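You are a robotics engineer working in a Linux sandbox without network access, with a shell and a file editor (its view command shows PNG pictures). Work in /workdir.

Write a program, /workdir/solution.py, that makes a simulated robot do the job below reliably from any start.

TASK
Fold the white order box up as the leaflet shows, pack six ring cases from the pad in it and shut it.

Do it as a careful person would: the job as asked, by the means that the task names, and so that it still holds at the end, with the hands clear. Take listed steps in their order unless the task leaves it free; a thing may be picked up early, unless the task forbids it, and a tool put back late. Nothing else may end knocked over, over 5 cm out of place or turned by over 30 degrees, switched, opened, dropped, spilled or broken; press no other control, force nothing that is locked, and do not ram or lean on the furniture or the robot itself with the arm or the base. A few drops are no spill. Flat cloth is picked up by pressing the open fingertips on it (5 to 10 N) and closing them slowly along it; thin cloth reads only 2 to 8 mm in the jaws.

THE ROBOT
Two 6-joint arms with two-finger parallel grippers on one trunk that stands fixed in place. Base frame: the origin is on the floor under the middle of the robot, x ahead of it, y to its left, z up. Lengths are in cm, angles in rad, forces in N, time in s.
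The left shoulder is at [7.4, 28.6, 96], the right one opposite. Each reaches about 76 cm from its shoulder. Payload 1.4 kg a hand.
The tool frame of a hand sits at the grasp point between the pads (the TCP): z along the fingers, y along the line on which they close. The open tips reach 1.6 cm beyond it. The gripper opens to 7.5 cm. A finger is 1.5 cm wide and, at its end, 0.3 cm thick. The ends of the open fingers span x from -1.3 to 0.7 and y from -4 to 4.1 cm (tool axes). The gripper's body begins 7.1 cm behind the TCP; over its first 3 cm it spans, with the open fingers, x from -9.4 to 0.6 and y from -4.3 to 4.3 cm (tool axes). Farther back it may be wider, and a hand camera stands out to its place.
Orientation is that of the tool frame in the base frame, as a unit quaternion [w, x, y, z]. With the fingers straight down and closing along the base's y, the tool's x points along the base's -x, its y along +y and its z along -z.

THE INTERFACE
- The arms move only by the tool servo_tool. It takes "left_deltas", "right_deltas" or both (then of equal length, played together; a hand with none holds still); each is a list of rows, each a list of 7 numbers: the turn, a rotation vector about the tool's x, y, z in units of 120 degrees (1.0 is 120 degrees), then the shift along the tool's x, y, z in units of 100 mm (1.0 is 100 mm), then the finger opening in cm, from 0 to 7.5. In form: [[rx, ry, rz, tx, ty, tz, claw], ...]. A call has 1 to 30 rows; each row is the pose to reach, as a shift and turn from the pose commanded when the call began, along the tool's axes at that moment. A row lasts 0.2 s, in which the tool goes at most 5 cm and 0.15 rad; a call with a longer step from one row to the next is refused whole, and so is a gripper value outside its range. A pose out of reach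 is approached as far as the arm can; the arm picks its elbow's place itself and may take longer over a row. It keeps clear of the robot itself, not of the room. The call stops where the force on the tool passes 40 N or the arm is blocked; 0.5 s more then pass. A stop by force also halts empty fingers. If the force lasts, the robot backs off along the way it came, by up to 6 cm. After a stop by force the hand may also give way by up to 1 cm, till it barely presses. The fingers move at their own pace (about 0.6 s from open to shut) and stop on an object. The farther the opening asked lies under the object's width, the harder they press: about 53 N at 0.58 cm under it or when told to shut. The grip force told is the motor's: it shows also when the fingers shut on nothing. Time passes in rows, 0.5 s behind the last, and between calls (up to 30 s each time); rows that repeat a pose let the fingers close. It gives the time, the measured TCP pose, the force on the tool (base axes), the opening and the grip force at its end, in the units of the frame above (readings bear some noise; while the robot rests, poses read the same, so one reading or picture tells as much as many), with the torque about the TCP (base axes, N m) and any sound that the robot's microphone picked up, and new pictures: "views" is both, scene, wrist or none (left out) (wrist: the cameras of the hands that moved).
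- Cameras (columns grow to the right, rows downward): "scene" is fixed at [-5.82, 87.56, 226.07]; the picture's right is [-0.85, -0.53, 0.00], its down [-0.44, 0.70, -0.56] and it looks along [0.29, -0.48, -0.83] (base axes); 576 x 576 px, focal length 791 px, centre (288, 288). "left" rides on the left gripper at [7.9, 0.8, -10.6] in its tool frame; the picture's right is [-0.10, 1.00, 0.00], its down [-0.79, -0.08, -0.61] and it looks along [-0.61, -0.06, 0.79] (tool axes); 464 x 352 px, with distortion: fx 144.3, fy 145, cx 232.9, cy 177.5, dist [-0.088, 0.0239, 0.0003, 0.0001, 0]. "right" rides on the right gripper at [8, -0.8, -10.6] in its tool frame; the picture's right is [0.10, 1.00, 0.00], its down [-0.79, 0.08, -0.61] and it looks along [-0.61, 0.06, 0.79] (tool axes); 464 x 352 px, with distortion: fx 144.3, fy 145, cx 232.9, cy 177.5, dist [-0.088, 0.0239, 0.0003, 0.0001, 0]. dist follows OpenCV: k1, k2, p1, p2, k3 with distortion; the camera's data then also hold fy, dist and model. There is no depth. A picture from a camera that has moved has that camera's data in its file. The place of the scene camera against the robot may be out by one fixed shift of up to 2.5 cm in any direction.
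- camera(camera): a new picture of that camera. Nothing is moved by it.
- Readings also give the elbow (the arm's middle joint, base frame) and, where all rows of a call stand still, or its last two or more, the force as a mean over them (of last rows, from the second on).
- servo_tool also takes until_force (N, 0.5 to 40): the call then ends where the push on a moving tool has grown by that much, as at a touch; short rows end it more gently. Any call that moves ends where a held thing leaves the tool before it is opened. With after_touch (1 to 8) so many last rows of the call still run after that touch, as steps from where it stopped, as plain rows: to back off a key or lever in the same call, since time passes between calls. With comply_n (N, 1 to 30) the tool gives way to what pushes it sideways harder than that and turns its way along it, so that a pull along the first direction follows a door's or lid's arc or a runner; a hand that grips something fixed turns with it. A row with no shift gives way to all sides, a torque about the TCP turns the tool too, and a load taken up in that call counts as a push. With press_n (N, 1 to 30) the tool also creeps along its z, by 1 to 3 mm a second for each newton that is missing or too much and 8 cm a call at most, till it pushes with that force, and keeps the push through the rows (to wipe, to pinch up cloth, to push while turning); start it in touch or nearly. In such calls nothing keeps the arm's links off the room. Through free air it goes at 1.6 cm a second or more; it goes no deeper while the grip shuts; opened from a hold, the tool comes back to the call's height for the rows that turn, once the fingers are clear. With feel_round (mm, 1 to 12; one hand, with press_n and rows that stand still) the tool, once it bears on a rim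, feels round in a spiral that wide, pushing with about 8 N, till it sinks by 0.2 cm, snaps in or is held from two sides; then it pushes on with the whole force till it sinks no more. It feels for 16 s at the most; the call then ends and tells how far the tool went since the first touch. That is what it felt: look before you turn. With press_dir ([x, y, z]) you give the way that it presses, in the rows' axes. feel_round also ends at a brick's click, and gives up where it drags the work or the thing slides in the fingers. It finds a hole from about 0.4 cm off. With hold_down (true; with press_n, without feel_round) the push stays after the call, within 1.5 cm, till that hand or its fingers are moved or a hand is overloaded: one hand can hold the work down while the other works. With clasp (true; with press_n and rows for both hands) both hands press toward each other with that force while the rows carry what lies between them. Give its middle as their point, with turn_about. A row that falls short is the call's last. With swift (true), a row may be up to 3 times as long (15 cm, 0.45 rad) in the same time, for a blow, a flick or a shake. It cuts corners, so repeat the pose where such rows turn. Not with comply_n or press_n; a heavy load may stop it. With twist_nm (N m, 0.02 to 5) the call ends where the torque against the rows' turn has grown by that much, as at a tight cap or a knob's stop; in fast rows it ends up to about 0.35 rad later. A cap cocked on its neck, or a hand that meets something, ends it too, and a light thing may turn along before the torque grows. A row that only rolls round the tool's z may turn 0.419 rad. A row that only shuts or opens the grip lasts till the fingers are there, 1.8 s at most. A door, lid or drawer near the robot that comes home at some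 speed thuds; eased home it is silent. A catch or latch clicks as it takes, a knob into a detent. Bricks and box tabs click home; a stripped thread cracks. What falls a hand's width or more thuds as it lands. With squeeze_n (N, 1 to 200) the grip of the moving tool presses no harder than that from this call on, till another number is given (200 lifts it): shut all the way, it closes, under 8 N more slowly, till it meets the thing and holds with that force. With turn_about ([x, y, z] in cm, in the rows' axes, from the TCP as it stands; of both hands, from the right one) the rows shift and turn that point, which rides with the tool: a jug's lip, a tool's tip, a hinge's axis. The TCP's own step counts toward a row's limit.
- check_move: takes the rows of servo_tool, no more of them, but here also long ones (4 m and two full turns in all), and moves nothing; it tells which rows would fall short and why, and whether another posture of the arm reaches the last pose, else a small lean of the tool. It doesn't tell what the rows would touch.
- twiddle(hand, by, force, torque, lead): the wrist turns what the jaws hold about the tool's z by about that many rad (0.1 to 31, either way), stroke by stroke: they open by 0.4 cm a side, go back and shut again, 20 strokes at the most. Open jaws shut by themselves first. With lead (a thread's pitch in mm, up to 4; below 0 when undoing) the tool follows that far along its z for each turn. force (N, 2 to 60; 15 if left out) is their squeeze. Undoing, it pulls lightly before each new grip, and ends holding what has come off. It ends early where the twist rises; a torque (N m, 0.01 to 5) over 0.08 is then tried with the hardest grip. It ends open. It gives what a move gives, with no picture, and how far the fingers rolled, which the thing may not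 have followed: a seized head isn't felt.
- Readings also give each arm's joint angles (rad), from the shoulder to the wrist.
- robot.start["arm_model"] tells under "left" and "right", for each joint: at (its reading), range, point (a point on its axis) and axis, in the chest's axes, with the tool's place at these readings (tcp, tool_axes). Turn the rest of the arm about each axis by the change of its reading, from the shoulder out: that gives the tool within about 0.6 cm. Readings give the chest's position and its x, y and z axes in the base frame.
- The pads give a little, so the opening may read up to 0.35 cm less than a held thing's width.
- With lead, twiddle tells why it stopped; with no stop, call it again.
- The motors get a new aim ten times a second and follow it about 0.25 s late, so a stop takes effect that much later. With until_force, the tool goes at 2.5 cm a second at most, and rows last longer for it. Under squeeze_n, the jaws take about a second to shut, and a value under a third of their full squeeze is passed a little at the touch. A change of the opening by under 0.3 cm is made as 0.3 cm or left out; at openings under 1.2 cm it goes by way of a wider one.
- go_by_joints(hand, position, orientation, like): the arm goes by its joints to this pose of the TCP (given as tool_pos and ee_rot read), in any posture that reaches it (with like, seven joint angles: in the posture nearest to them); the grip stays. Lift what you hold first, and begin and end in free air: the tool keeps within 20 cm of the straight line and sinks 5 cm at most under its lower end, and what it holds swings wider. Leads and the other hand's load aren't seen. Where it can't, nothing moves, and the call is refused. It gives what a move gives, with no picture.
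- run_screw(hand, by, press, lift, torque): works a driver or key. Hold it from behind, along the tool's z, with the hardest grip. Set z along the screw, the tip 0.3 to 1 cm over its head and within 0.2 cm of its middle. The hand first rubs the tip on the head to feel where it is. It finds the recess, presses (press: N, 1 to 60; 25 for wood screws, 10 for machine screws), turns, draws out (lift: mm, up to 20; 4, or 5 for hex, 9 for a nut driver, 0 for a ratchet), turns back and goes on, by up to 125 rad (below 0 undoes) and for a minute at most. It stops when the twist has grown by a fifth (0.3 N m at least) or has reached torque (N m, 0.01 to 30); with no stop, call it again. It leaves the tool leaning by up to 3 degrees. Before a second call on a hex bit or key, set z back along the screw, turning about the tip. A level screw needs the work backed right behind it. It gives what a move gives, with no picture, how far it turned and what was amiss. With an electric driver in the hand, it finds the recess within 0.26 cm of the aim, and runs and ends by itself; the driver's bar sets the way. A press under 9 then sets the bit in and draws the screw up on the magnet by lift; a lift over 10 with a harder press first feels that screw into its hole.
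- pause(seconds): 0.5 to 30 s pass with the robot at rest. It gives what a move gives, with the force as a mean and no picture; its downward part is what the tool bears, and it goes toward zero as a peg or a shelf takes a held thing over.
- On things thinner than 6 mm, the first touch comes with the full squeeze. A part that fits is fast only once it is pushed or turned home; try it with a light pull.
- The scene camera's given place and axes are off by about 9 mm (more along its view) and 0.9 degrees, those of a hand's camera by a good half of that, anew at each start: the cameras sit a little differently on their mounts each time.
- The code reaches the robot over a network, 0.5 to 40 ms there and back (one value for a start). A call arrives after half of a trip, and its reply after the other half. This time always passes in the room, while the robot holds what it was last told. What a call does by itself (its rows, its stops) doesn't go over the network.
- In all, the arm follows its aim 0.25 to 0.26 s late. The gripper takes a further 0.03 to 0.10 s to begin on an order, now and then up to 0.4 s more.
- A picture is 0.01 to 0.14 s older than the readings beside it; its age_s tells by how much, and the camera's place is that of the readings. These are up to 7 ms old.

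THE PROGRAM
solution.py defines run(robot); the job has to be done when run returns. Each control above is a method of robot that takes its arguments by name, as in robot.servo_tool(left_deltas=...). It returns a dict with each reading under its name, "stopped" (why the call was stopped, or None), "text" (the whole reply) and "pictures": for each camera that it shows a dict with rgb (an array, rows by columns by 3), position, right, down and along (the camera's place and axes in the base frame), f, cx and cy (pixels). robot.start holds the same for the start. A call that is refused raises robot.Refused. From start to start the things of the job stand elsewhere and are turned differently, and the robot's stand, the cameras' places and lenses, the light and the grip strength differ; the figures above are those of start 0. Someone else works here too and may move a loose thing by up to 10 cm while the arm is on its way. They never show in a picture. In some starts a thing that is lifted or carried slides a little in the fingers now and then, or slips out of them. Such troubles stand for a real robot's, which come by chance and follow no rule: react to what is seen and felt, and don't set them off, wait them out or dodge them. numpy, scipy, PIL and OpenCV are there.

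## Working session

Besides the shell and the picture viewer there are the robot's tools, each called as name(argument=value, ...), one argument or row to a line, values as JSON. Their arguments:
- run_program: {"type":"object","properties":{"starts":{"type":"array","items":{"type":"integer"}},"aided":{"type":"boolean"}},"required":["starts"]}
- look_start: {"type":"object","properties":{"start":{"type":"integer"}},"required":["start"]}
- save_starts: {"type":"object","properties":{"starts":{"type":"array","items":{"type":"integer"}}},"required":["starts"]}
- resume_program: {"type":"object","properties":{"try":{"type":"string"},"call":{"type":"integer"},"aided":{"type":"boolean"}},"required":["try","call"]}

Start 0 reads:
t: 0.0
left_tool_pos: [27.24, 3.58, 96.37]
left_ee_rot: [0.008, 0.002, 1.0, -0.005]
left_ft_force: [-0.3, 1.4, 0.3]
left_ft_torque: [0.02, -0.07, 0.05]
left_gripper_width: 7.51
left_grasp_force: 0.0
left_joint angles: [0.803, 0.354, 0.0, 1.466, 1.3, 1.574, 0.799]
left_elbow: [13.8, 22.02, 120.8]
right_tool_pos: [30.66, -28.31, 101.29]
right_ee_rot: [0.001, -0.001, 1.0, 0.003]
right_ft_force: [0.4, 0.1, -1.1]
right_ft_torque: [0.03, 0.01, 0.02]
right_gripper_width: 7.51
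right_grasp_force: 0.1
right_joint angles: [0.054, 0.077, 0.0, 1.616, 1.447, 1.566, 0.052]
right_elbow: [9.98, -29.79, 122.29]
chest position: [-0.0, -0.0, 95.99]
chest axes: [[1.0, 0.0, 0.0], [0.0, 1.0, 0.0], [0.0, 0.0, 1.0]]
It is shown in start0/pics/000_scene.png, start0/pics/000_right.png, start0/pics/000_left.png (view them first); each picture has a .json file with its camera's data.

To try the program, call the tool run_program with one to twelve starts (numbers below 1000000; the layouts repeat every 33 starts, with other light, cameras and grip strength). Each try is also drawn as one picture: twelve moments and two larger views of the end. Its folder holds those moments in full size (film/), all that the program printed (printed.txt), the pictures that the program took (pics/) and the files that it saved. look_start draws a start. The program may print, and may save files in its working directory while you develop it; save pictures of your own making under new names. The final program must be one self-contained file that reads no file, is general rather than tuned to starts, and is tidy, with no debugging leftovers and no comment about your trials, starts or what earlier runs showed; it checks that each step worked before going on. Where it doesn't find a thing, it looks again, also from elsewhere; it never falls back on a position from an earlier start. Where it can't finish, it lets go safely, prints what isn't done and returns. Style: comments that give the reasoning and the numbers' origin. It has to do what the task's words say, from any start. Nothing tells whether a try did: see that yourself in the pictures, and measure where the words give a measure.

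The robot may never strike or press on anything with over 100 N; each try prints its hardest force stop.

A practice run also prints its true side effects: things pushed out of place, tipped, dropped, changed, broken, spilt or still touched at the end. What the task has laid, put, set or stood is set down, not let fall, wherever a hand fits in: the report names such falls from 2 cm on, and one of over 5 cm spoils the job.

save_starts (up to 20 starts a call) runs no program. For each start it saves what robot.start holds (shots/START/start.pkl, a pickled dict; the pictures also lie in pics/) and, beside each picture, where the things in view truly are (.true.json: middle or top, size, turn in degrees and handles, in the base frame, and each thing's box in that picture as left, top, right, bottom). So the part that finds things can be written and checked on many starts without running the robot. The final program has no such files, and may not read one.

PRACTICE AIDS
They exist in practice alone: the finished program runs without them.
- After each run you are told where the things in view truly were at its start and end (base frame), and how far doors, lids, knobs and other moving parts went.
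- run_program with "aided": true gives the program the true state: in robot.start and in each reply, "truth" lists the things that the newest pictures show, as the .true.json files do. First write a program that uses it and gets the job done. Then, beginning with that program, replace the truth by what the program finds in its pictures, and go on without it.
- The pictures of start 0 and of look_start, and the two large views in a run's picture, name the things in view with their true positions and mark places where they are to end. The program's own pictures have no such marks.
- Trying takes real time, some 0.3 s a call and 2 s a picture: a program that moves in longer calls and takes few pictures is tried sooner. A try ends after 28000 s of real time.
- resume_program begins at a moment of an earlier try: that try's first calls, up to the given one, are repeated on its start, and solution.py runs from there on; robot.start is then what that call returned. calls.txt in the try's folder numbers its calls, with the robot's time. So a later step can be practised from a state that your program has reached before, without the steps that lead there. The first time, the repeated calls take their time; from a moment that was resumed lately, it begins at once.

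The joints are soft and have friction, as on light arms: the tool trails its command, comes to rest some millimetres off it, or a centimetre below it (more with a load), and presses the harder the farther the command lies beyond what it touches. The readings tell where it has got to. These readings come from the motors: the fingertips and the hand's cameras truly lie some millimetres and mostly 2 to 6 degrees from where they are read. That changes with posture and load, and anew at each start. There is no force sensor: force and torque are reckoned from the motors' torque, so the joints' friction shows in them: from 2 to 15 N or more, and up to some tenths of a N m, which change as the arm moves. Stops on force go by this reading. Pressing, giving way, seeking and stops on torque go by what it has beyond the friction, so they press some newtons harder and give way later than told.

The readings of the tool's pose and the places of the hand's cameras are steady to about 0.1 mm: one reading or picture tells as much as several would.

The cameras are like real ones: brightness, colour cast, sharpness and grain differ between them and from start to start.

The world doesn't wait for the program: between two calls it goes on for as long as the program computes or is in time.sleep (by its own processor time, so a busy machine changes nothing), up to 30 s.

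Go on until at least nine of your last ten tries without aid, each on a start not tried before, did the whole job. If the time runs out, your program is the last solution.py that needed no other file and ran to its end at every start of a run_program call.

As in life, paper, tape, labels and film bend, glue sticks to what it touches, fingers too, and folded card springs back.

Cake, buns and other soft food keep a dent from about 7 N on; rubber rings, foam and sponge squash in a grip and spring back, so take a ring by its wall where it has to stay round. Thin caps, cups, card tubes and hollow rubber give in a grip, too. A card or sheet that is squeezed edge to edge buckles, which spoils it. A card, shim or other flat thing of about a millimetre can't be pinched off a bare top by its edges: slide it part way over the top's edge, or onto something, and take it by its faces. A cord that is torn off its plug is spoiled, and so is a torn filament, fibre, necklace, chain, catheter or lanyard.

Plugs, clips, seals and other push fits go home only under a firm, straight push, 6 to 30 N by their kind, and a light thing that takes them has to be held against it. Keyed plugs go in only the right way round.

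```bash
cd /workdir; ls -laR . | head -50; cat start0/pics/*.json; nproc; free -g; python3 -c "import cv2, scipy, numpy; print(cv2.__version__, scipy.__version__, numpy.__version__)"; pip list 2>/dev/null
```

```text
.:
total 16
drwxr-xr-x  4 agent agent 4096 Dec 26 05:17 .
drwxr-xr-x 22 root  root  4096 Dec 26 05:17 ..
drwxr-xr-x  2 agent agent 4096 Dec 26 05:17 pics
drwxr-xr-x  3 agent agent 4096 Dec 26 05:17 start0

./pics:
total 8
drwxr-xr-x 2 agent agent 4096 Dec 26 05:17 .
drwxr-xr-x 4 agent agent 4096 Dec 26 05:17 ..

./start0:
total 12
drwxr-xr-x 3 agent agent 4096 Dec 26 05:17 .
drwxr-xr-x 4 agent agent 4096 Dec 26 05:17 ..
drwxr-xr-x 2 agent agent 4096 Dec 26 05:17 pics

./start0/pics:
total 956
drwxr-xr-x 2 agent agent   4096 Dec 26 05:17 .
drwxr-xr-x 3 agent agent   4096 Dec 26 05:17 ..
-rw-r--r-- 1 agent agent    272 Jan  1  1970 000_left.json
-rw-r--r-- 1 agent agent 216074 Jan  1  1970 000_left.png
-rw-r--r-- 1 agent agent    274 Jan  1  1970 000_right.json
-rw-r--r-- 1 agent agent 220249 Jan  1  1970 000_right.png
-rw-r--r-- 1 agent agent    196 Jan  1  1970 000_scene.json
-rw-r--r-- 1 agent agent 516400 Jan  1  1970 000_scene.png
{"position": [19.06, 4.47, 106.9], "right": [0.1015, 0.9947, -0.0098], "down": [0.7771, -0.0732, 0.6251], "along": [0.6211, -0.071, -0.7805], "f": 144.3, "cx": 232.9, "cy": 177.5, "fy": 145.0, "dist": [-0.088, 0.0239, 0.0003, 0.0001, 0], "model": "radial", "age_s": 0.042}{"position": [22.67, -29.24, 111.96], "right": [-0.0987, 0.9952, 0.0048], "down": [0.7855, 0.0749, 0.6142], "along": [0.6109, 0.0644, -0.7891], "f": 144.3, "cx": 232.9, "cy": 177.5, "fy": 145.0, "dist": [-0.088, 0.0239, 0.0003, 0.0001, 0], "model": "radial", "age_s": 0.036}{"position": [-5.82, 87.56, 226.07], "right": [-0.8498, -0.5271, 0.0], "down": [-0.4369,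 0.7045, -0.5593], "along": [0.2948, -0.4753, -0.829], "f": 791.3, "cx": 288.0, "cy": 288.0, "age_s": 0.099}2
               total        used        free      shared  buff/cache   available
Mem:               3           0           3           0           0           3
Swap:              0           0           0
4.12.0 1.16.1 2.3.5
```

View /workdir/start0/pics/000_scene.png

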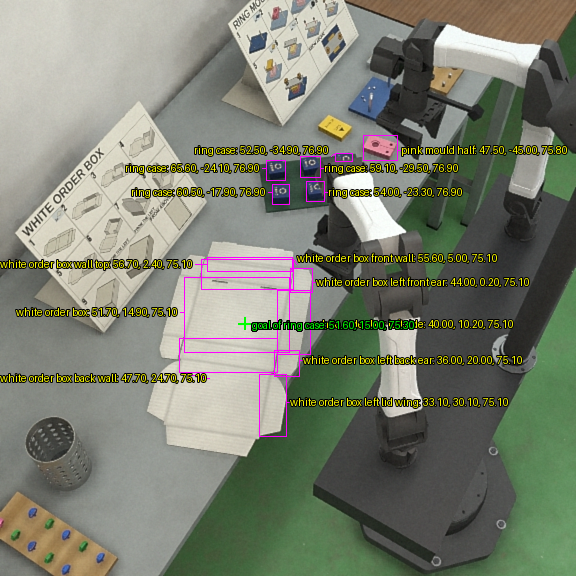

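View /workdir/start0/pics/000_right.png

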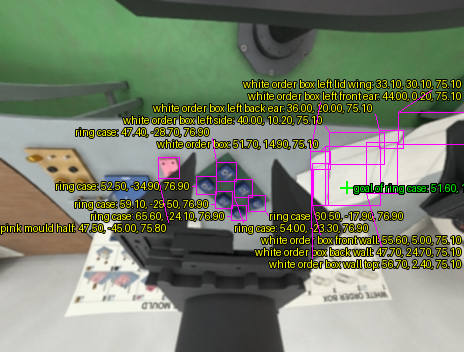

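View /workdir/start0/pics/000_left.png

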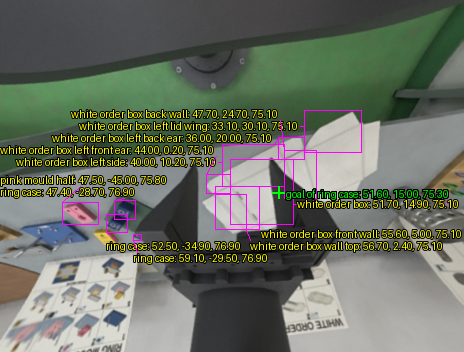

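save_starts(
  starts=[0,1,2,3,4,5,6,7,8,9,10,11,12,13,14,15,16,17,18,19],
)

```text
shots/0: start.pkl, pics/000_scene.true.json, pics/000_right.true.json, pics/000_left.true.json
shots/1: start.pkl, pics/000_scene.true.json, pics/000_right.true.json, pics/000_left.true.json
shots/2: start.pkl, pics/000_scene.true.json, pics/000_right.true.json, pics/000_left.true.json
shots/3: start.pkl, pics/000_scene.true.json, pics/000_right.true.json, pics/000_left.true.json
shots/4: start.pkl, pics/000_scene.true.json, pics/000_right.true.json, pics/000_left.true.json
shots/5: start.pkl, pics/000_scene.true.json, pics/000_right.true.json, pics/000_left.true.json
shots/6: start.pkl, pics/000_scene.true.json, pics/000_right.true.json, pics/000_left.true.json
shots/7: start.pkl, pics/000_scene.true.json, pics/000_right.true.json, pics/000_left.true.json
shots/8: start.pkl, pics/000_scene.true.json, pics/000_right.true.json, pics/000_left.true.json
shots/9: start.pkl, pics/000_scene.true.json, pics/000_right.true.json, pics/000_left.true.json
shots/10: start.pkl, pics/000_scene.true.json, pics/000_right.true.json, pics/000_left.true.json
shots/11: start.pkl, pics/000_scene.true.json, pics/000_right.true.json, pics/000_left.true.json
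shots/12: start.pkl, pics/000_scene.true.json, pics/000_right.true.json, pics/000_left.true.json
shots/13: start.pkl, pics/000_scene.true.json, pics/000_right.true.json, pics/000_left.true.json
shots/14: start.pkl, pics/000_scene.true.json, pics/000_right.true.json, pics/000_left.true.json
shots/15: start.pkl, pics/000_scene.true.json, pics/000_right.true.json, pics/000_left.true.json
shots/16: start.pkl, pics/000_scene.true.json, pics/000_right.true.json, pics/000_left.true.json
shots/17: start.pkl, pics/000_scene.true.json, pics/000_right.true.json, pics/000_left.true.json
shots/18: start.pkl, pics/000_scene.true.json, pics/000_right.true.json, pics/000_left.true.json
shots/19: start.pkl, pics/000_scene.true.json, pics/000_right.true.json, pics/000_left.true.json
```

save_starts(
  starts=[20,21,22,23,24,25,26,27,28,29,30,31,32],
)

```text
shots/20: start.pkl, pics/000_scene.true.json, pics/000_right.true.json, pics/000_left.true.json
shots/21: start.pkl, pics/000_scene.true.json, pics/000_right.true.json, pics/000_left.true.json
shots/22: start.pkl, pics/000_scene.true.json, pics/000_right.true.json, pics/000_left.true.json
shots/23: start.pkl, pics/000_scene.true.json, pics/000_right.true.json, pics/000_left.true.json
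shots/24: start.pkl, pics/000_scene.true.json, pics/000_right.true.json, pics/000_left.true.json
shots/25: start.pkl, pics/000_scene.true.json, pics/000_right.true.json, pics/000_left.true.json
shots/26: start.pkl, pics/000_scene.true.json, pics/000_right.true.json, pics/000_left.true.json
shots/27: start.pkl, pics/000_scene.true.json, pics/000_right.true.json, pics/000_left.true.json
shots/28: start.pkl, pics/000_scene.true.json, pics/000_right.true.json, pics/000_left.true.json
shots/29: start.pkl, pics/000_scene.true.json, pics/000_right.true.json, pics/000_left.true.json
shots/30: start.pkl, pics/000_scene.true.json, pics/000_right.true.json, pics/000_left.true.json
shots/31: start.pkl, pics/000_scene.true.json, pics/000_right.true.json, pics/000_left.true.json
shots/32: start.pkl, pics/000_scene.true.json, pics/000_right.true.json, pics/000_left.true.json
```

```bash
cd /workdir; ls shots/0 shots/0/pics; cat shots/0/pics/000_scene.true.json; python3 -c "
import pickle
d=pickle.load(open('shots/0/start.pkl','rb'))
for k,v in d.items():
    if k=='pictures':
        for c,p in v.items(): print(c,{a:(b if a!='rgb' else b.shape) for a,b in p.items()})
    else: print(k,':',v)
"
```

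```text
shots/0:
pics
start.pkl

shots/0/pics:
000_left.json
000_left.png
000_left.true.json
000_right.json
000_right.png
000_right.true.json
000_scene.json
000_scene.png
000_scene.true.json
{"time_s": 0.0, "things": [{"name": "white order box", "centre": [51.7, 14.9, 75.1], "size": [20.3, 16.3, 0.3], "yaw": 22.0, "tilt": 0, "foot_top_z": [75.0, 75.3], "box": [184, 277, 289, 352]}, {"name": "ring case", "centre": [52.5, -34.9, 76.9], "size": [4.0, 4.0, 2.6], "yaw": 126.0, "tilt": 0, "foot_top_z": [75.6, 78.2], "box": [335, 153, 352, 161]}, {"name": "white order box inside", "top": [51.6, 15.0, 75.3], "size": [17.6, 12.6], "yaw": 22.0}, {"name": "ring case", "centre": [59.1, -29.5, 76.9], "size": [4.0, 4.0, 2.6], "yaw": 134.0, "tilt": 0, "foot_top_z": [75.6, 78.2], "box": [300, 156, 320, 177]}, {"name": "ring case", "centre": [65.6, -24.1, 76.9], "size": [4.0, 4.0, 2.6], "yaw": 132.0, "tilt": 0, "foot_top_z": [75.6, 78.2], "box": [266, 160, 285, 180]}, {"name": "ring case", "centre": [60.5, -17.9, 76.9], "size": [4.0, 4.0, 2.6], "yaw": 125.0, "tilt": 0, "foot_top_z": [75.6, 78.2], "box": [272, 184, 289, 204]}, {"name": "ring case", "centre": [47.4, -28.7, 76.9], "size": [4.0, 4.0, 2.6], "yaw": 133.0, "tilt": 0, "foot_top_z": [75.6, 78.2]}, {"name": "ring case", "centre": [54.0, -23.3, 76.9], "size": [4.0, 4.0, 2.6], "yaw": 130.0, "tilt": 0, "foot_top_z": [75.6, 78.2], "box": [306, 181, 324, 201]}, {"name": "white order box left side", "centre": [40.0, 10.2, 75.1], "moves": "turns", "axis": [-0.37, 0.93, 0.0], "pivot": [42.3, 11.1, 75.1], "now": 0.0, "shut_open": [90.0, 0.0], "box": [277, 290, 310, 354]}, {"name": "white order box left back ear", "centre": [36.0, 20.0, 75.1], "handles": [[36.2, 22.3, 75.1]], "moves": "turns", "axis": [0.93, 0.37, 0.0], "pivot": [37.0, 17.4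, 75.1], "now": 0.0, "shut_open": [90.0, 0.0], "box": [274, 350, 299, 376]}, {"name": "white order box left front ear", "centre": [44.0, 0.2, 75.1], "handles": [[45.8, -1.5, 75.1]], "moves": "turns", "axis": [-0.93, -0.37, 0.0], "pivot": [42.8, 2.9, 75.1], "now": -0.0, "shut_open": [90.0, 0.0], "box": [290, 268, 312, 292]}, {"name": "white order box left lid wing", "centre": [33.1, 30.1, 75.1], "handles": [[31.3, 30.6, 75.1]], "moves": "turns", "axis": [-0.37, 0.93, 0.0], "pivot": [34.9, 30.5, 75.1], "now": 0.0, "shut_open": [90.0, 0.0], "box": [259, 374, 286, 436]}, {"name": "white order box front wall", "centre": [55.6, 5.0, 75.1], "moves": "turns", "axis": [-0.93, -0.37, 0.0], "pivot": [54.7, 7.3, 75.1], "now": -0.0, "shut_open": [90.0, 0.0], "box": [201, 259, 293, 289]}, {"name": "white order box back wall", "centre": [47.7, 24.7, 75.1], "moves": "turns", "axis": [0.93, 0.37, 0.0], "pivot": [48.6, 22.5, 75.1], "now": -0.0, "shut_open": [90.0, 0.0], "box": [179, 338, 277, 372]}, {"name": "pink mould half", "centre": [47.5, -45.0, 75.8], "size": [4.8, 7.3, 1.6], "yaw": -84.0, "tilt": 0, "foot_top_z": [75.0, 76.6], "box": [363, 135, 397, 160]}, {"name": "white order box wall top", "centre": [56.7, 2.4, 75.1], "moves": "turns", "axis": [-0.93, -0.37, 0.0], "pivot": [56.6, 2.8, 75.1], "now": 0.0, "shut_open": [90.0, 0.0], "box": [207, 257, 292, 271]}]}stopped : None
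text : t: 0.0
left_tool_pos: [27.24, 3.58, 96.37]
left_ee_rot: [0.008, 0.002, 1.0, -0.005]
left_ft_force: [-0.3, 1.4, 0.3]
left_ft_torque: [0.02, -0.07, 0.05]
left_gripper_width: 7.51
left_grasp_force: 0.0
left_joint angles: [0.803, 0.354, 0.0, 1.466, 1.3, 1.574, 0.799]
left_elbow: [13.8, 22.02, 120.8]
right_tool_pos: [30.66, -28.31, 101.29]
right_ee_rot: [0.001, -0.001, 1.0, 0.003]
right_ft_force: [0.4, 0.1, -1.1]
right_ft_torque: [0.03, 0.01, 0.02]
right_gripper_width: 7.51
right_grasp_force: 0.1
right_joint angles: [0.054, 0.077, 0.0, 1.616, 1.447, 1.566, 0.052]
right_elbow: [9.98, -29.79, 122.29]
chest position: [-0.0, -0.0, 95.99]
chest axes: [[1.0, 0.0, 0.0], [0.0, 1.0, 0.0], [0.0, 0.0, 1.0]]
t : 0.0
left_tool_pos : [27.24, 3.58, 96.37]
left_ee_rot : [0.008, 0.002, 1.0, -0.005]
left_ft_force : [-0.3, 1.4, 0.3]
left_ft_torque : [0.02, -0.07, 0.05]
left_gripper_width : 7.51
left_grasp_force : 0.0
left_joint angles : [0.803, 0.354, 0.0, 1.466, 1.3, 1.574, 0.799]
left_elbow : [13.8, 22.02, 120.8]
right_tool_pos : [30.66, -28.31, 101.29]
right_ee_rot : [0.001, -0.001, 1.0, 0.003]
right_ft_force : [0.4, 0.1, -1.1]
right_ft_torque : [0.03, 0.01, 0.02]
right_gripper_width : 7.51
right_grasp_force : 0.1
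right_joint angles : [0.054, 0.077, 0.0, 1.616, 1.447, 1.566, 0.052]
right_elbow : [9.98, -29.79, 122.29]
chest position : [-0.0, -0.0, 95.99]
chest axes : [[1.0, 0.0, 0.0], [0.0, 1.0, 0.0], [0.0, 0.0, 1.0]]
scene {'position': array([ -5.82,  87.56, 226.07]), 'right': array([-0.8498, -0.5271,  0.    ]), 'down': array([-0.4369,  0.7045, -0.5593]), 'along': array([ 0.2948, -0.4753, -0.829 ]), 'f': 791.3, 'cx': 288.0, 'cy': 288.0, 'age_s': 0.099, 'rgb': (576, 576, 3)}
right {'position': array([ 22.67, -29.24, 111.96]), 'right': array([-0.0987,  0.9952,  0.0048]), 'down': array([0.7855, 0.0749, 0.6142]), 'along': array([ 0.6109,  0.0644, -0.7891]), 'f': 144.3, 'cx': 232.9, 'cy': 177.5, 'fy': 145.0, 'dist': array([-0.088 ,  0.0239,  0.0003,  0.0001,  0.    ]), 'model': 'radial', 'age_s': 0.036, 'rgb': (352, 464, 3)}
left {'position': array([ 19.06,   4.47, 106.9 ]), 'right': array([ 0.1015,  0.9947, -0.0098]), 'down': array([ 0.7771, -0.0732,  0.6251]), 'along': array([ 0.6211, -0.071 , -0.7805]), 'f': 144.3, 'cx': 232.9, 'cy': 177.5, 'fy': 145.0, 'dist': array([-0.088 ,  0.0239,  0.0003,  0.0001,  0.    ]), 'model': 'radial', 'age_s': 0.042, 'rgb': (352, 464, 3)}
arm_model : {'left': {'at': [0.80215, 0.35517, 0.0, 1.46695, 1.30062, 1.57429, 0.79866], 'range': [[-2.58309, 3.01942], [-1.53589, 2.05949], [0.0, 0.0], [0.03491, 3.05433], [-1.53589, 1.53589], [0.03491, 3.10669], [-2.05949, 2.05949]], 'point': [[6.0, 30.0, -4.09], [7.39, 28.56, 0.0], [7.39, 28.56, 0.0], [13.77, 21.96, 24.75], [31.3, 3.83, 24.47], [34.15, 0.89, 17.15], [31.46, 3.69, 13.55]], 'axis': [[0.0, 0.0, -1.0], [0.7188, 0.6952, 0.0], [0.0, 0.0, 0.0], [0.7188, 0.6952, 0.0], [0.7188, 0.6952, 0.0], [0.6951, -0.7187, 0.0189], [-0.0157, 0.0111, 0.9998]], 'slides': [False, False, False, False, False, False, False],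 'tcp': [27.26, 3.56, 0.38], 'tool_axes': [[-0.9999, 0.0034, -0.0157], [0.0036, 0.9999, -0.0111], [0.0157, -0.0111, -0.9998]]}, 'right': {'at': [0.05463, 0.0761, 0.0, 1.6153, 1.44723, 1.56539, 0.05288], 'range': [[-2.58309, 3.01942], [-1.53589, 2.05949], [0.0, 0.0], [0.03491, 3.05433], [-1.53589, 1.53589], [0.03491, 3.10669], [-2.05949, 2.05949]], 'point': [[6.0, -30.0, -4.09], [8.0, -29.89, 0.0], [8.0, -29.89, 0.0], [10.0, -29.78, 26.32], [35.01, -28.41, 29.33], [38.97, -28.2, 21.94], [35.04, -28.4, 18.4]], 'axis': [[0.0, 0.0, 1.0], [-0.0545, 0.9985, 0.0], [0.0, 0.0, 0.0], [-0.0545, 0.9985, 0.0], [-0.0545, 0.9985, 0.0], [-0.9985, -0.0545, -0.0028], [0.0025, 0.0055, -1.0]], 'slides': [False, False, False, False, False, False, False], 'tcp': [30.67, -28.33, 5.29], 'tool_axes': [[-1.0, -0.0017, -0.0025], [-0.0017, 1.0, 0.0055], [0.0025, 0.0055, -1.0]]}}
```

```bash
cd /workdir; mkdir -p tmp; python3 -c "
import cv2, numpy as np
im=cv2.imread('shots/0/pics/000_scene.png')
cv2.imwrite('tmp/a.png',cv2.resize(im[90:480,0:390],None,fx=3,fy=3,interpolation=cv2.INTER_CUBIC))
ims=[cv2.resize(cv2.imread(f'shots/{i}/pics/000_scene.png'),(384,384),interpolation=cv2.INTER_AREA) for i in range(16)]
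cv2.imwrite('tmp/b.png',np.vstack([np.hstack(ims[i*4:i*4+4]) for i in range(4)]))
"
python3 - <<'E'
import json,glob
for i in range(33):
    T={}
    for c in ['scene','left','right']:
        for t in json.load(open(f'/workdir/shots/{i}/pics/000_{c}.true.json'))['things']:
            T[(t['name'],tuple(t.get('centre',t.get('top'))))]=t
    b=[t for k,t in T.items() if k[0]=='white order box']
    r=[t for k,t in T.items() if k[0]=='ring case']
    import numpy as np
    print(i,[(x['centre'],x['size'],x['yaw']) for x in b], len(r), np.mean([x['centre'] for x in r],0).round(1), [x['yaw'] for x in r], r[0]['size'], sorted(set(k[0] for k in T if not k[0].startswith(('white','ring case')))))
E
```

```text
0 [([51.7, 14.9, 75.1], [20.3, 16.3, 0.3], 22.0)] 6 [ 56.5 -26.4  76.9] [126.0, 134.0, 132.0, 125.0, 133.0, 130.0] [4.0, 4.0, 2.6] ['pink mould half']
1 [([43.7, 18.3, 75.1], [20.3, 16.3, 0.3], -11.0)] 6 [ 34.4 -14.6  76.9] [-24.0, -23.0, -25.0, -32.0, -27.0, -31.0] [4.0, 4.0, 2.6] ['pad', 'pink mould half']
2 [([48.9, 20.7, 75.1], [20.3, 16.3, 0.3], 40.0)] 6 [ 46.  -17.1  76.9] [155.0, 159.0, 157.0, 151.0, 150.0, 158.0] [4.0, 4.0, 2.6] ['pad', 'pink mould half']
3 [([53.7, 19.2, 75.1], [20.3, 16.3, 0.3], 19.0)] 6 [ 50.6 -18.   76.9] [117.0, 122.0, 118.0, 124.0, 125.0, 126.0] [4.0, 4.0, 2.6] ['fittings board', 'mould clamp', 'pink mould half', 'spacer', 'thumb nut']
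4 [([47.7, 14.3, 75.1], [20.3, 16.3, 0.3], 18.0)] 6 [ 48.1 -20.1  76.9] [-40.0, -32.0, -36.0, -33.0, -41.0, -34.0] [4.0, 4.0, 2.6] ['pad', 'pink mould half']
5 [([42.0, 21.0, 75.1], [20.3, 16.3, 0.3], 7.0)] 6 [ 50.7 -14.   76.9] [43.0, 51.0, 47.0, 49.0, 42.0, 50.0] [4.0, 4.0, 2.6] ['pad', 'pink mould half', 'yellow mould half']
6 [([43.8, 23.0, 75.1], [20.3, 16.3, 0.3], -12.0)] 6 [44.3 -6.2 76.9] [77.0, 84.0, 81.0, 83.0, 76.0, 85.0] [4.0, 4.0, 2.6] ['fittings board', 'locating pin', 'mould clamp', 'pink mould half', 'spacer', 'thumb nut']
7 [([41.9, 16.0, 75.1], [20.3, 16.3, 0.3], -8.0)] 6 [ 48.1 -19.   76.9] [99.0, 107.0, 105.0, 98.0, 106.0, 103.0] [4.0, 4.0, 2.6] []
8 [([38.3, 5.5, 75.1], [20.3, 16.3, 0.3], -14.0)] 6 [ 39.4 -28.7  76.9] [42.0, 43.0, 40.0, 35.0, 36.0, 44.0] [4.0, 4.0, 2.6] ['pad']
9 [([41.2, 10.5, 75.1], [20.3, 16.3, 0.3], -13.0)] 6 [ 38.5 -24.6  76.9] [179.0, 171.0, 177.0, 170.0, 175.0, 178.0] [4.0, 4.0, 2.6] ['pad', 'pink mould half']
10 [([49.3, 23.0, 75.1], [20.3, 16.3, 0.3], 36.0)] 6 [ 48.  -14.   76.9] [-11.0, -12.0, -19.0, -14.0, -10.0, -18.0] [4.0, 4.0, 2.6] []
11 [([46.7, 11.7, 75.1], [20.3, 16.3, 0.3], 11.0)] 6 [ 43.2 -23.5  76.9] [-17.0, -22.0, -14.0, -21.0, -15.0, -13.0] [4.0, 4.0, 2.6] ['pad']
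12 [([51.4, 8.5, 75.1], [20.3, 16.3, 0.3], 10.0)] 6 [ 53.2 -24.   76.9] [-122.0, -114.0, -113.0, -121.0, -117.0, -115.0] [4.0, 4.0, 2.6] ['pink mould half']
13 [([49.3, 8.0, 75.1], [20.3, 16.3, 0.3], 1.0)] 6 [ 51.9 -28.   76.9] [171.0, 172.0, 163.0, 168.0, 170.0, 164.0] [4.0, 4.0, 2.6] ['pad']
14 [([47.5, 34.2, 75.1], [20.3, 16.3, 0.3], -14.0)] 6 [49.6 -6.4 76.9] [54.0, 52.0, 48.0, 47.0, 56.0, 55.0] [4.0, 4.0, 2.6] ['locating pin', 'mould clamp', 'pink mould half', 'spacer']
15 [([47.4, 26.8, 75.1], [20.3, 16.3, 0.3], 7.0)] 6 [51.2 -9.5 76.9] [145.0, 142.0, 146.0, 138.0, 144.0, 137.0] [4.0, 4.0, 2.6] ['locating pin']
16 [([43.8, 14.2, 75.1], [20.3, 16.3, 0.3], -15.0)] 6 [ 44.2 -19.4  76.9] [14.0, 12.0, 5.0, 13.0, 10.0, 6.0] [4.0, 4.0, 2.6] ['locating pin', 'pink mould half']
17 [([51.0, 13.5, 75.1], [20.3, 16.3, 0.3], -172.0)] 6 [ 52.4 -33.6  76.9] [-94.0, -90.0, -91.0, -99.0, -92.0, -98.0] [4.0, 4.0, 2.6] ['pink mould half']
18 [([46.9, 17.0, 75.1], [20.3, 16.3, 0.3], 26.0)] 6 [ 50.1 -23.3  76.9] [135.0, 132.0, 136.0, 134.0, 127.0, 128.0] [4.0, 4.0, 2.6] ['locating pin', 'pink mould half']
19 [([38.9, 27.6, 75.1], [20.3, 16.3, 0.3], -16.0)] 6 [ 41.  -15.7  76.9] [162.0, 161.0, 170.0, 169.0, 166.0, 168.0] [4.0, 4.0, 2.6] ['pad', 'pink mould half', 'yellow mould half']
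20 [([44.5, 17.7, 75.1], [20.3, 16.3, 0.3], -12.0)] 6 [ 57.8 -13.7  76.9] [47.0, 39.0, 48.0, 40.0, 44.0, 46.0] [4.0, 4.0, 2.6] ['pink mould half']
21 [([45.3, 12.1, 75.1], [20.3, 16.3, 0.3], 25.0)] 6 [ 54.2 -23.5  76.9] [-90.0, -88.0, -96.0, -89.0, -92.0, -97.0] [4.0, 4.0, 2.6] ['brass core', 'locating pin', 'spacer', 'thumb nut']
22 [([36.9, 17.6, 75.1], [20.3, 16.3, 0.3], -1.0)] 6 [ 40.2 -16.6  76.9] [60.0, 55.0, 56.0, 63.0, 64.0, 62.0] [4.0, 4.0, 2.6] ['pad', 'pink mould half']
23 [([42.6, 5.2, 75.1], [20.3, 16.3, 0.3], 20.0)] 6 [ 52.  -26.3  76.9] [-169.0, -162.0, -168.0, -161.0, -164.0, -160.0] [4.0, 4.0, 2.6] ['pad']
24 [([32.6, 19.7, 75.1], [20.3, 16.3, 0.3], 18.0)] 6 [ 45.8 -15.4  76.9] [-172.0, -173.0, -165.0, -168.0, -166.0, -164.0] [4.0, 4.0, 2.6] []
25 [([41.2, 8.0, 75.1], [20.3, 16.3, 0.3], 13.0)] 6 [ 46.5 -21.6  76.9] [84.0, 91.0, 90.0, 88.0, 92.0, 83.0] [4.0, 4.0, 2.6] ['pink mould half']
26 [([45.1, 12.9, 75.1], [20.3, 16.3, 0.3], -13.0)] 6 [ 50.6 -17.3  76.9] [104.0, 111.0, 109.0, 105.0, 112.0, 113.0] [4.0, 4.0, 2.6] ['locating pin', 'spacer', 'thumb nut']
27 [([48.9, 23.2, 75.1], [20.3, 16.3, 0.3], -17.0)] 6 [ 54.2 -16.   76.9] [52.0, 43.0, 48.0, 44.0, 50.0, 51.0] [4.0, 4.0, 2.6] ['locating pin', 'spacer']
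28 [([47.5, 6.0, 75.1], [20.3, 16.3, 0.3], 22.0)] 6 [ 54.2 -24.4  76.9] [90.0, 85.0, 94.0, 86.0, 92.0, 93.0] [4.0, 4.0, 2.6] ['pink mould half']
29 [([50.3, 25.1, 75.1], [20.3, 16.3, 0.3], 16.0)] 6 [54.1 -7.7 76.9] [62.0, 66.0, 61.0, 68.0, 69.0, 70.0] [4.0, 4.0, 2.6] ['locating pin']
30 [([46.6, 16.0, 75.1], [20.3, 16.3, 0.3], 19.0)] 6 [ 51.4 -25.   76.9] [-37.0, -38.0, -41.0, -45.0, -46.0, -39.0] [4.0, 4.0, 2.6] ['pad', 'pink mould half']
31 [([40.8, 15.2, 75.1], [20.3, 16.3, 0.3], 35.0)] 6 [ 44.2 -15.6  76.9] [109.0, 101.0, 102.0, 106.0, 108.0, 110.0] [4.0, 4.0, 2.6] ['pad', 'pink mould half']
32 [([39.9, 22.5, 75.1], [20.3, 16.3, 0.3], 18.0)] 6 [40.5 -6.5 76.9] [117.0, 115.0, 116.0, 113.0, 109.0, 108.0] [4.0, 4.0, 2.6] ['pad', 'pink mould half']
```

View /workdir/tmp/a.png

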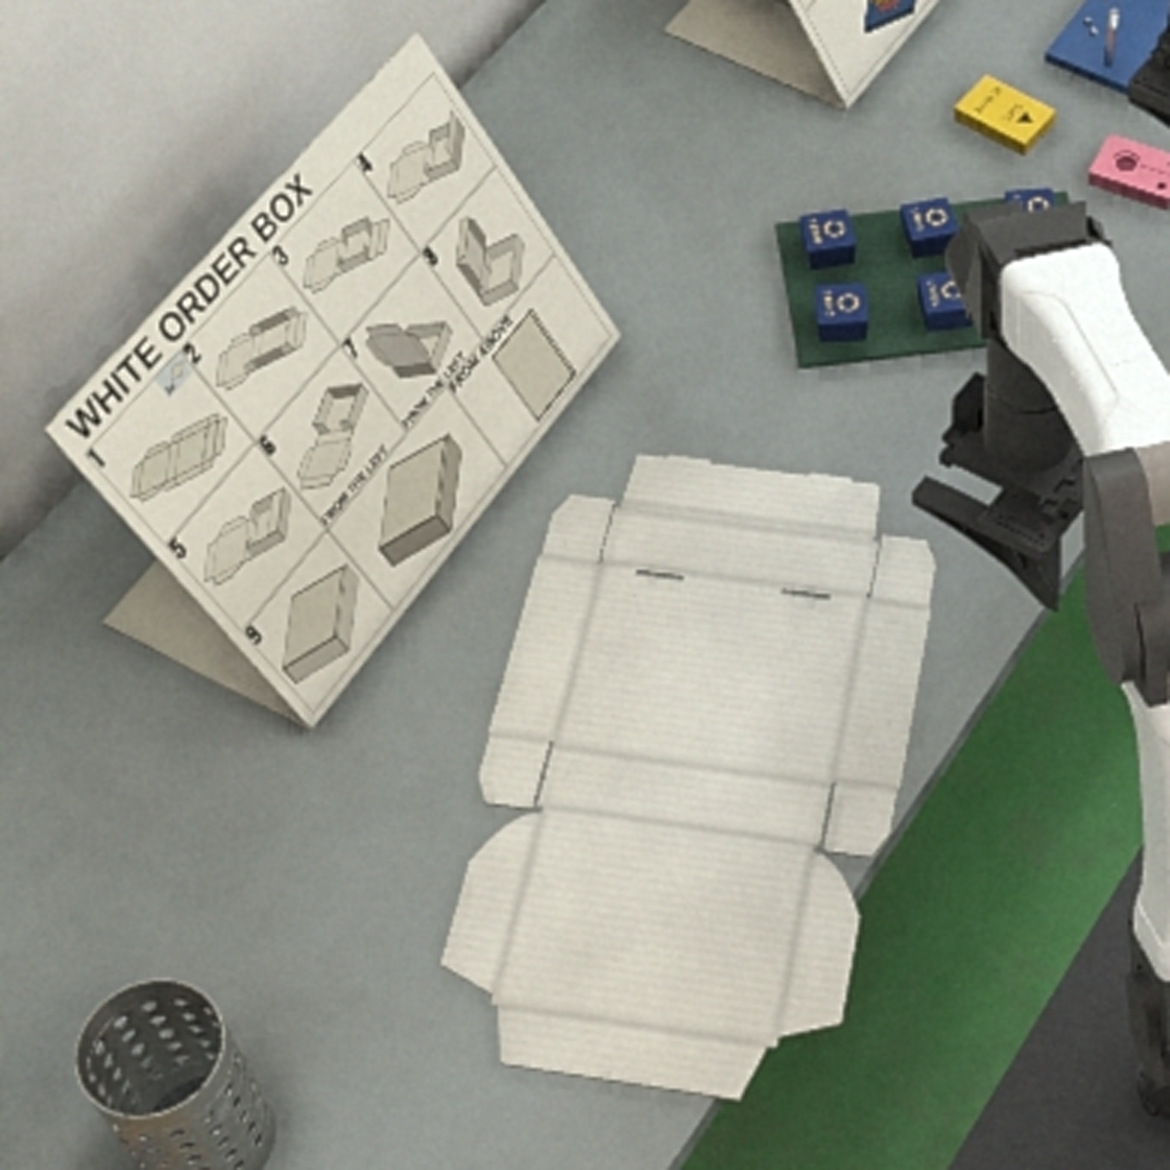

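View /workdir/tmp/b.png

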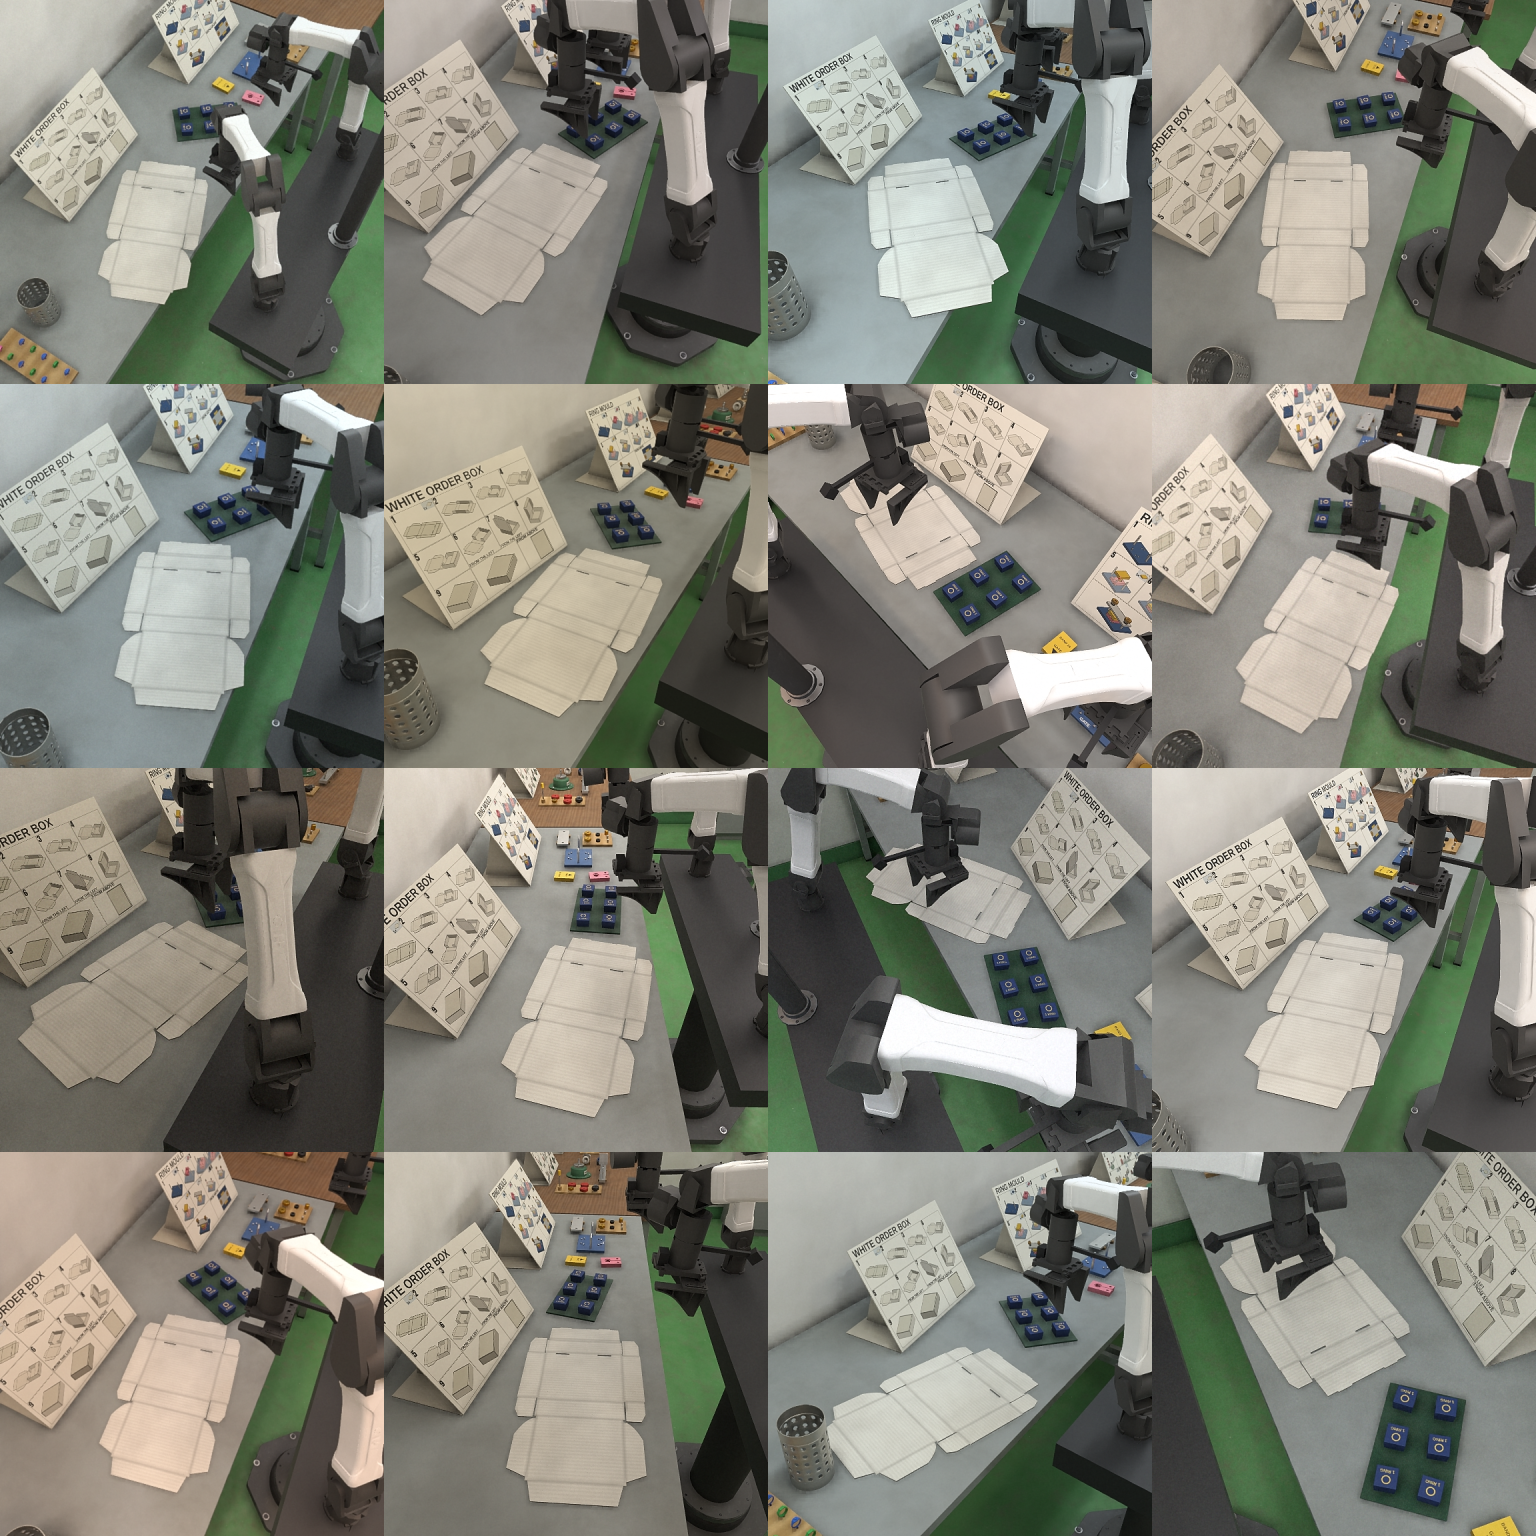

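```bash
cd /workdir; python3 -c "
import cv2, numpy as np
ims=[cv2.resize(cv2.imread(f'shots/{i}/pics/000_scene.png'),(384,384),interpolation=cv2.INTER_AREA) for i in range(16,33)]
ims+= [ims[0]*0]*3
cv2.imwrite('tmp/b.png',np.vstack([np.hstack(ims[i*5:i*5+5]) for i in range(4)]))
im=cv2.imread('shots/5/pics/000_scene.png')
cv2.imwrite('tmp/a.png',cv2.resize(im[80:380,0:300],None,fx=4.5,fy=4.5,interpolation=cv2.INTER_CUBIC))
"
python3 - <<'E'
import json,glob
import numpy as np
seen={}
for i in range(33):
    T={}
    for c in ['scene','left','right']:
        for t in json.load(open(f'/workdir/shots/{i}/pics/000_{c}.true.json'))['things']:
            T[t['name']]=t
    b=T['white order box']
    a=np.radians(b['yaw']); R=np.array([[np.cos(a),-np.sin(a),0],[np.sin(a),np.cos(a),0],[0,0,1]])
    c=np.array(b['centre']); c[2]=75
    if i==17: print(T); continue
    for n,t in T.items():
        if n.startswith('white'):
            d={}
            for k in ['centre','pivot','top']:
                if k in t: d[k]=R.T@(np.array(t[k])-c)
            if 'handles' in t: d['h']=R.T@(np.array(t['handles'][0])-c)
            if 'axis' in t: d['axis']=R.T@(np.array(t['axis']))
            if 'shut_open' in t: d['so']=np.array(t['shut_open'])
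            if 'size' in t: d['size']=np.array(t['size'])
            seen.setdefault(n,[]).append(d)
    if 'pad' in T: print(T['pad'])
for n,l in seen.items():
    print(n,len(l),{k:np.mean([d[k] for d in l if k in d],0).round(2).tolist() for k in l[0]})
E
```

```text
{'name': 'pad', 'centre': [34.4, -14.6, 75.3], 'size': [15.6, 25.0, 0.6], 'yaw': -28.0, 'tilt': 0, 'foot_top_z': [75.0, 75.6], 'box': [165, 58, 296, 179]}
{'name': 'pad', 'centre': [46.0, -17.1, 75.3], 'size': [15.6, 25.0, 0.6], 'yaw': 154.0, 'tilt': 0, 'foot_top_z': [75.0, 75.6], 'box': [200, 126, 299, 200]}
{'name': 'pad', 'centre': [48.1, -20.1, 75.3], 'size': [15.6, 25.0, 0.6], 'yaw': -37.0, 'tilt': 0, 'foot_top_z': [75.0, 75.6], 'box': [175, 112, 270, 195]}
{'name': 'pad', 'centre': [50.7, -14.0, 75.3], 'size': [15.6, 25.0, 0.6], 'yaw': 46.0, 'tilt': 0, 'foot_top_z': [75.0, 75.6], 'box': [190, 127, 292, 201]}
{'name': 'pad', 'centre': [39.4, -28.7, 75.3], 'size': [15.6, 25.0, 0.6], 'yaw': 39.0, 'tilt': 0, 'foot_top_z': [75.0, 75.6], 'box': [187, 105, 293, 194]}
{'name': 'pad', 'centre': [38.5, -24.5, 75.3], 'size': [15.6, 25.0, 0.6], 'yaw': 174.0, 'tilt': 0, 'foot_top_z': [75.0, 75.6], 'box': [196, 126, 293, 187]}
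{'name': 'pad', 'centre': [43.2, -23.5, 75.3], 'size': [15.6, 25.0, 0.6], 'yaw': -18.0, 'tilt': 0, 'foot_top_z': [75.0, 75.6], 'box': [195, 118, 286, 186]}
{'name': 'pad', 'centre': [51.9, -28.0, 75.3], 'size': [15.6, 25.0, 0.6], 'yaw': 167.0, 'tilt': 0, 'foot_top_z': [75.0, 75.6], 'box': [180, 143, 262, 201]}
{'white order box': {'name': 'white order box', 'centre': [51.0, 13.5, 75.1], 'size': [20.3, 16.3, 0.3], 'yaw': -172.0, 'tilt': 0, 'foot_top_z': [75.0, 75.3], 'box': [341, 190, 402, 225]}, 'ring case': {'name': 'ring case', 'centre': [61.1, -30.3, 76.9], 'size': [4.0, 4.0, 2.6], 'yaw': -98.0, 'tilt': 0, 'foot_top_z': [75.6, 78.2]}, 'white order box inside': {'name': 'white order box inside', 'top': [51.0, 13.3, 75.3], 'size': [17.6, 12.6], 'yaw': -172.0}, 'white order box right back ear': {'name': 'white order box right back ear', 'centre': [39.9, 1.3, 75.1], 'handles': [[40.6, -0.7, 75.1]], 'moves': 'turns', 'axis': [-0.99, -0.13, 0.0], 'pivot': [39.5, 4.0, 75.1], 'now': 0.0, 'shut_open': [90.0, 0.0], 'box': [352, 183, 372, 193]}, 'white order box right side': {'name': 'white order box right side', 'centre': [38.5, 11.8, 75.1], 'moves': 'turns', 'axis': [-0.13, 0.99, 0.0], 'pivot': [40.9, 12.1, 75.1], 'now': 0.0, 'shut_open': [90.0, 0.0], 'box': [365, 180, 411, 193]}, 'white order box right lid wing': {'name': 'white order box right lid wing', 'centre': [42.3, -8.9, 75.1], 'handles': [[41.1, -10.2, 75.1]], 'moves': 'turns', 'axis': [-0.13, 0.99, 0.0], 'pivot': [44.1, -8.4, 75.1], 'now': 0.0, 'shut_open': [90.0, 0.0], 'box': [316, 186, 351, 197]}, 'white order box right front ear': {'name': 'white order box right front ear', 'centre': [37.0, 22.4, 75.1], 'handles': [[37.1, 24.8, 75.1]], 'moves': 'turns', 'axis': [0.99, 0.13, 0.0], 'pivot': [37.4, 19.5, 75.1], 'now':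 -0.0, 'shut_open': [90.0, 0.0], 'box': [403, 180, 424, 189]}, 'pink mould half': {'name': 'pink mould half', 'centre': [42.5, -50.0, 75.8], 'size': [4.8, 7.3, 1.6], 'yaw': -84.0, 'tilt': 0, 'foot_top_z': [75.0, 76.6], 'box': [211, 178, 228, 200]}, 'white order box back wall': {'name': 'white order box back wall', 'centre': [52.4, 3.0, 75.1], 'moves': 'turns', 'axis': [-0.99, -0.13, 0.0], 'pivot': [52.1, 5.4, 75.1], 'now': -0.0, 'shut_open': [90.0, 0.0], 'box': [330, 192, 365, 226]}, 'white order box lid': {'name': 'white order box lid', 'centre': [53.8, -7.0, 75.1], 'moves': 'turns', 'axis': [-0.99, -0.13, 0.0], 'pivot': [52.7, 0.6, 75.1], 'now': -0.0, 'shut_open': [90.0, 0.0], 'box': [306, 194, 352, 228]}, 'white order box front wall': {'name': 'white order box front wall', 'centre': [49.5, 24.0, 75.1], 'moves': 'turns', 'axis': [0.99, 0.13, 0.0], 'pivot': [49.9, 21.6, 75.1], 'now': -0.0, 'shut_open': [90.0, 0.0], 'box': [372, 189, 414, 222]}}
{'name': 'pad', 'centre': [41.0, -15.7, 75.3], 'size': [15.6, 25.0, 0.6], 'yaw': 165.0, 'tilt': 0, 'foot_top_z': [75.0, 75.6], 'box': [212, 91, 334, 189]}
{'name': 'pad', 'centre': [40.1, -16.6, 75.3], 'size': [15.6, 25.0, 0.6], 'yaw': 59.0, 'tilt': 0, 'foot_top_z': [75.0, 75.6], 'box': [200, 105, 289, 197]}
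{'name': 'pad', 'centre': [52.0, -26.3, 75.3], 'size': [15.6, 25.0, 0.6], 'yaw': -165.0, 'tilt': 0, 'foot_top_z': [75.0, 75.6], 'box': [171, 171, 259, 216]}
{'name': 'pad', 'centre': [51.4, -25.0, 75.3], 'size': [15.6, 25.0, 0.6], 'yaw': -42.0, 'tilt': 0, 'foot_top_z': [75.0, 75.6], 'box': [190, 140, 263, 210]}
{'name': 'pad', 'centre': [44.2, -15.6, 75.3], 'size': [15.6, 25.0, 0.6], 'yaw': 105.0, 'tilt': 0, 'foot_top_z': [75.0, 75.6], 'box': [204, 100, 281, 197]}
{'name': 'pad', 'centre': [40.5, -6.5, 75.3], 'size': [15.6, 25.0, 0.6], 'yaw': 112.0, 'tilt': 0, 'foot_top_z': [75.0, 75.6], 'box': [206, 97, 289, 201]}
white order box 32 {'centre': [0.0, 0.0, 0.1], 'size': [20.3, 16.3, 0.3]}
white order box inside 32 {'top': [-0.0, 0.17, 0.3], 'size': [17.6, 12.6]}
white order box left side 29 {'centre': [-12.61, -0.01, 0.1], 'pivot': [-10.15, -0.0, 0.1], 'axis': [0.0, 1.0, 0.0], 'so': [90.0, 0.0]}
white order box left back ear 25 {'centre': [-12.61, 10.57, 0.1], 'pivot': [-12.68, 7.82, 0.1], 'h': [-11.62, 12.67, 0.1], 'axis': [1.0, -0.0, 0.0], 'so': [90.0, 0.0]}
white order box left front ear 32 {'centre': [-12.6, -10.73, 0.1], 'pivot': [-12.67, -7.82, 0.1], 'h': [-11.62, -13.02, 0.1], 'axis': [-1.0, 0.0, 0.0], 'so': [90.0, 0.0]}
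white order box left lid wing 7 {'centre': [-11.61, 21.02, 0.1], 'pivot': [-9.74, 20.71, 0.1], 'h': [-13.04, 22.13, 0.1], 'axis': [0.0, 1.0, 0.0], 'so': [90.0, 0.0]}
white order box front wall 29 {'centre': [0.0, -10.63, 0.1], 'pivot': [0.0, -8.16, 0.1], 'axis': [-1.0, 0.0, 0.0], 'so': [90.0, 0.0]}
white order box back wall 15 {'centre': [-0.02, 10.61, 0.1], 'pivot': [-0.02, 8.16, 0.1], 'axis': [1.0, 0.0, 0.0], 'so': [90.0, 0.0]}
white order box wall top 27 {'centre': [0.0, -13.42, 0.1], 'pivot': [-0.01, -13.05, 0.1], 'axis': [-1.0, 0.0, 0.0], 'so': [90.0, 0.0]}
white order box inner wall 22 {'centre': [-0.02, -16.15, 0.1], 'pivot': [-0.01, -13.75, 0.1], 'h': [-0.01, -17.77, 0.1], 'axis': [-1.0, 0.0, 0.0], 'so': [90.0, 0.0]}
white order box right front ear 3 {'centre': [12.54, -10.79, 0.1], 'pivot': [12.63, -7.86, 0.1], 'h': [12.14, -13.07, 0.1], 'axis': [-1.0, 0.0, 0.0], 'so': [90.0, 0.0]}
white order box right side 1 {'centre': [12.62, 0.0, 0.1], 'pivot': [10.12, 0.08, 0.1], 'axis': [0.0, -1.0, 0.0], 'so': [90.0, 0.0]}
white order box lid 1 {'centre': [-0.08, 20.63, 0.1], 'pivot': [-0.05, 12.96, 0.1], 'axis': [1.0, 0.01, 0.0], 'so': [90.0, 0.0]}
```

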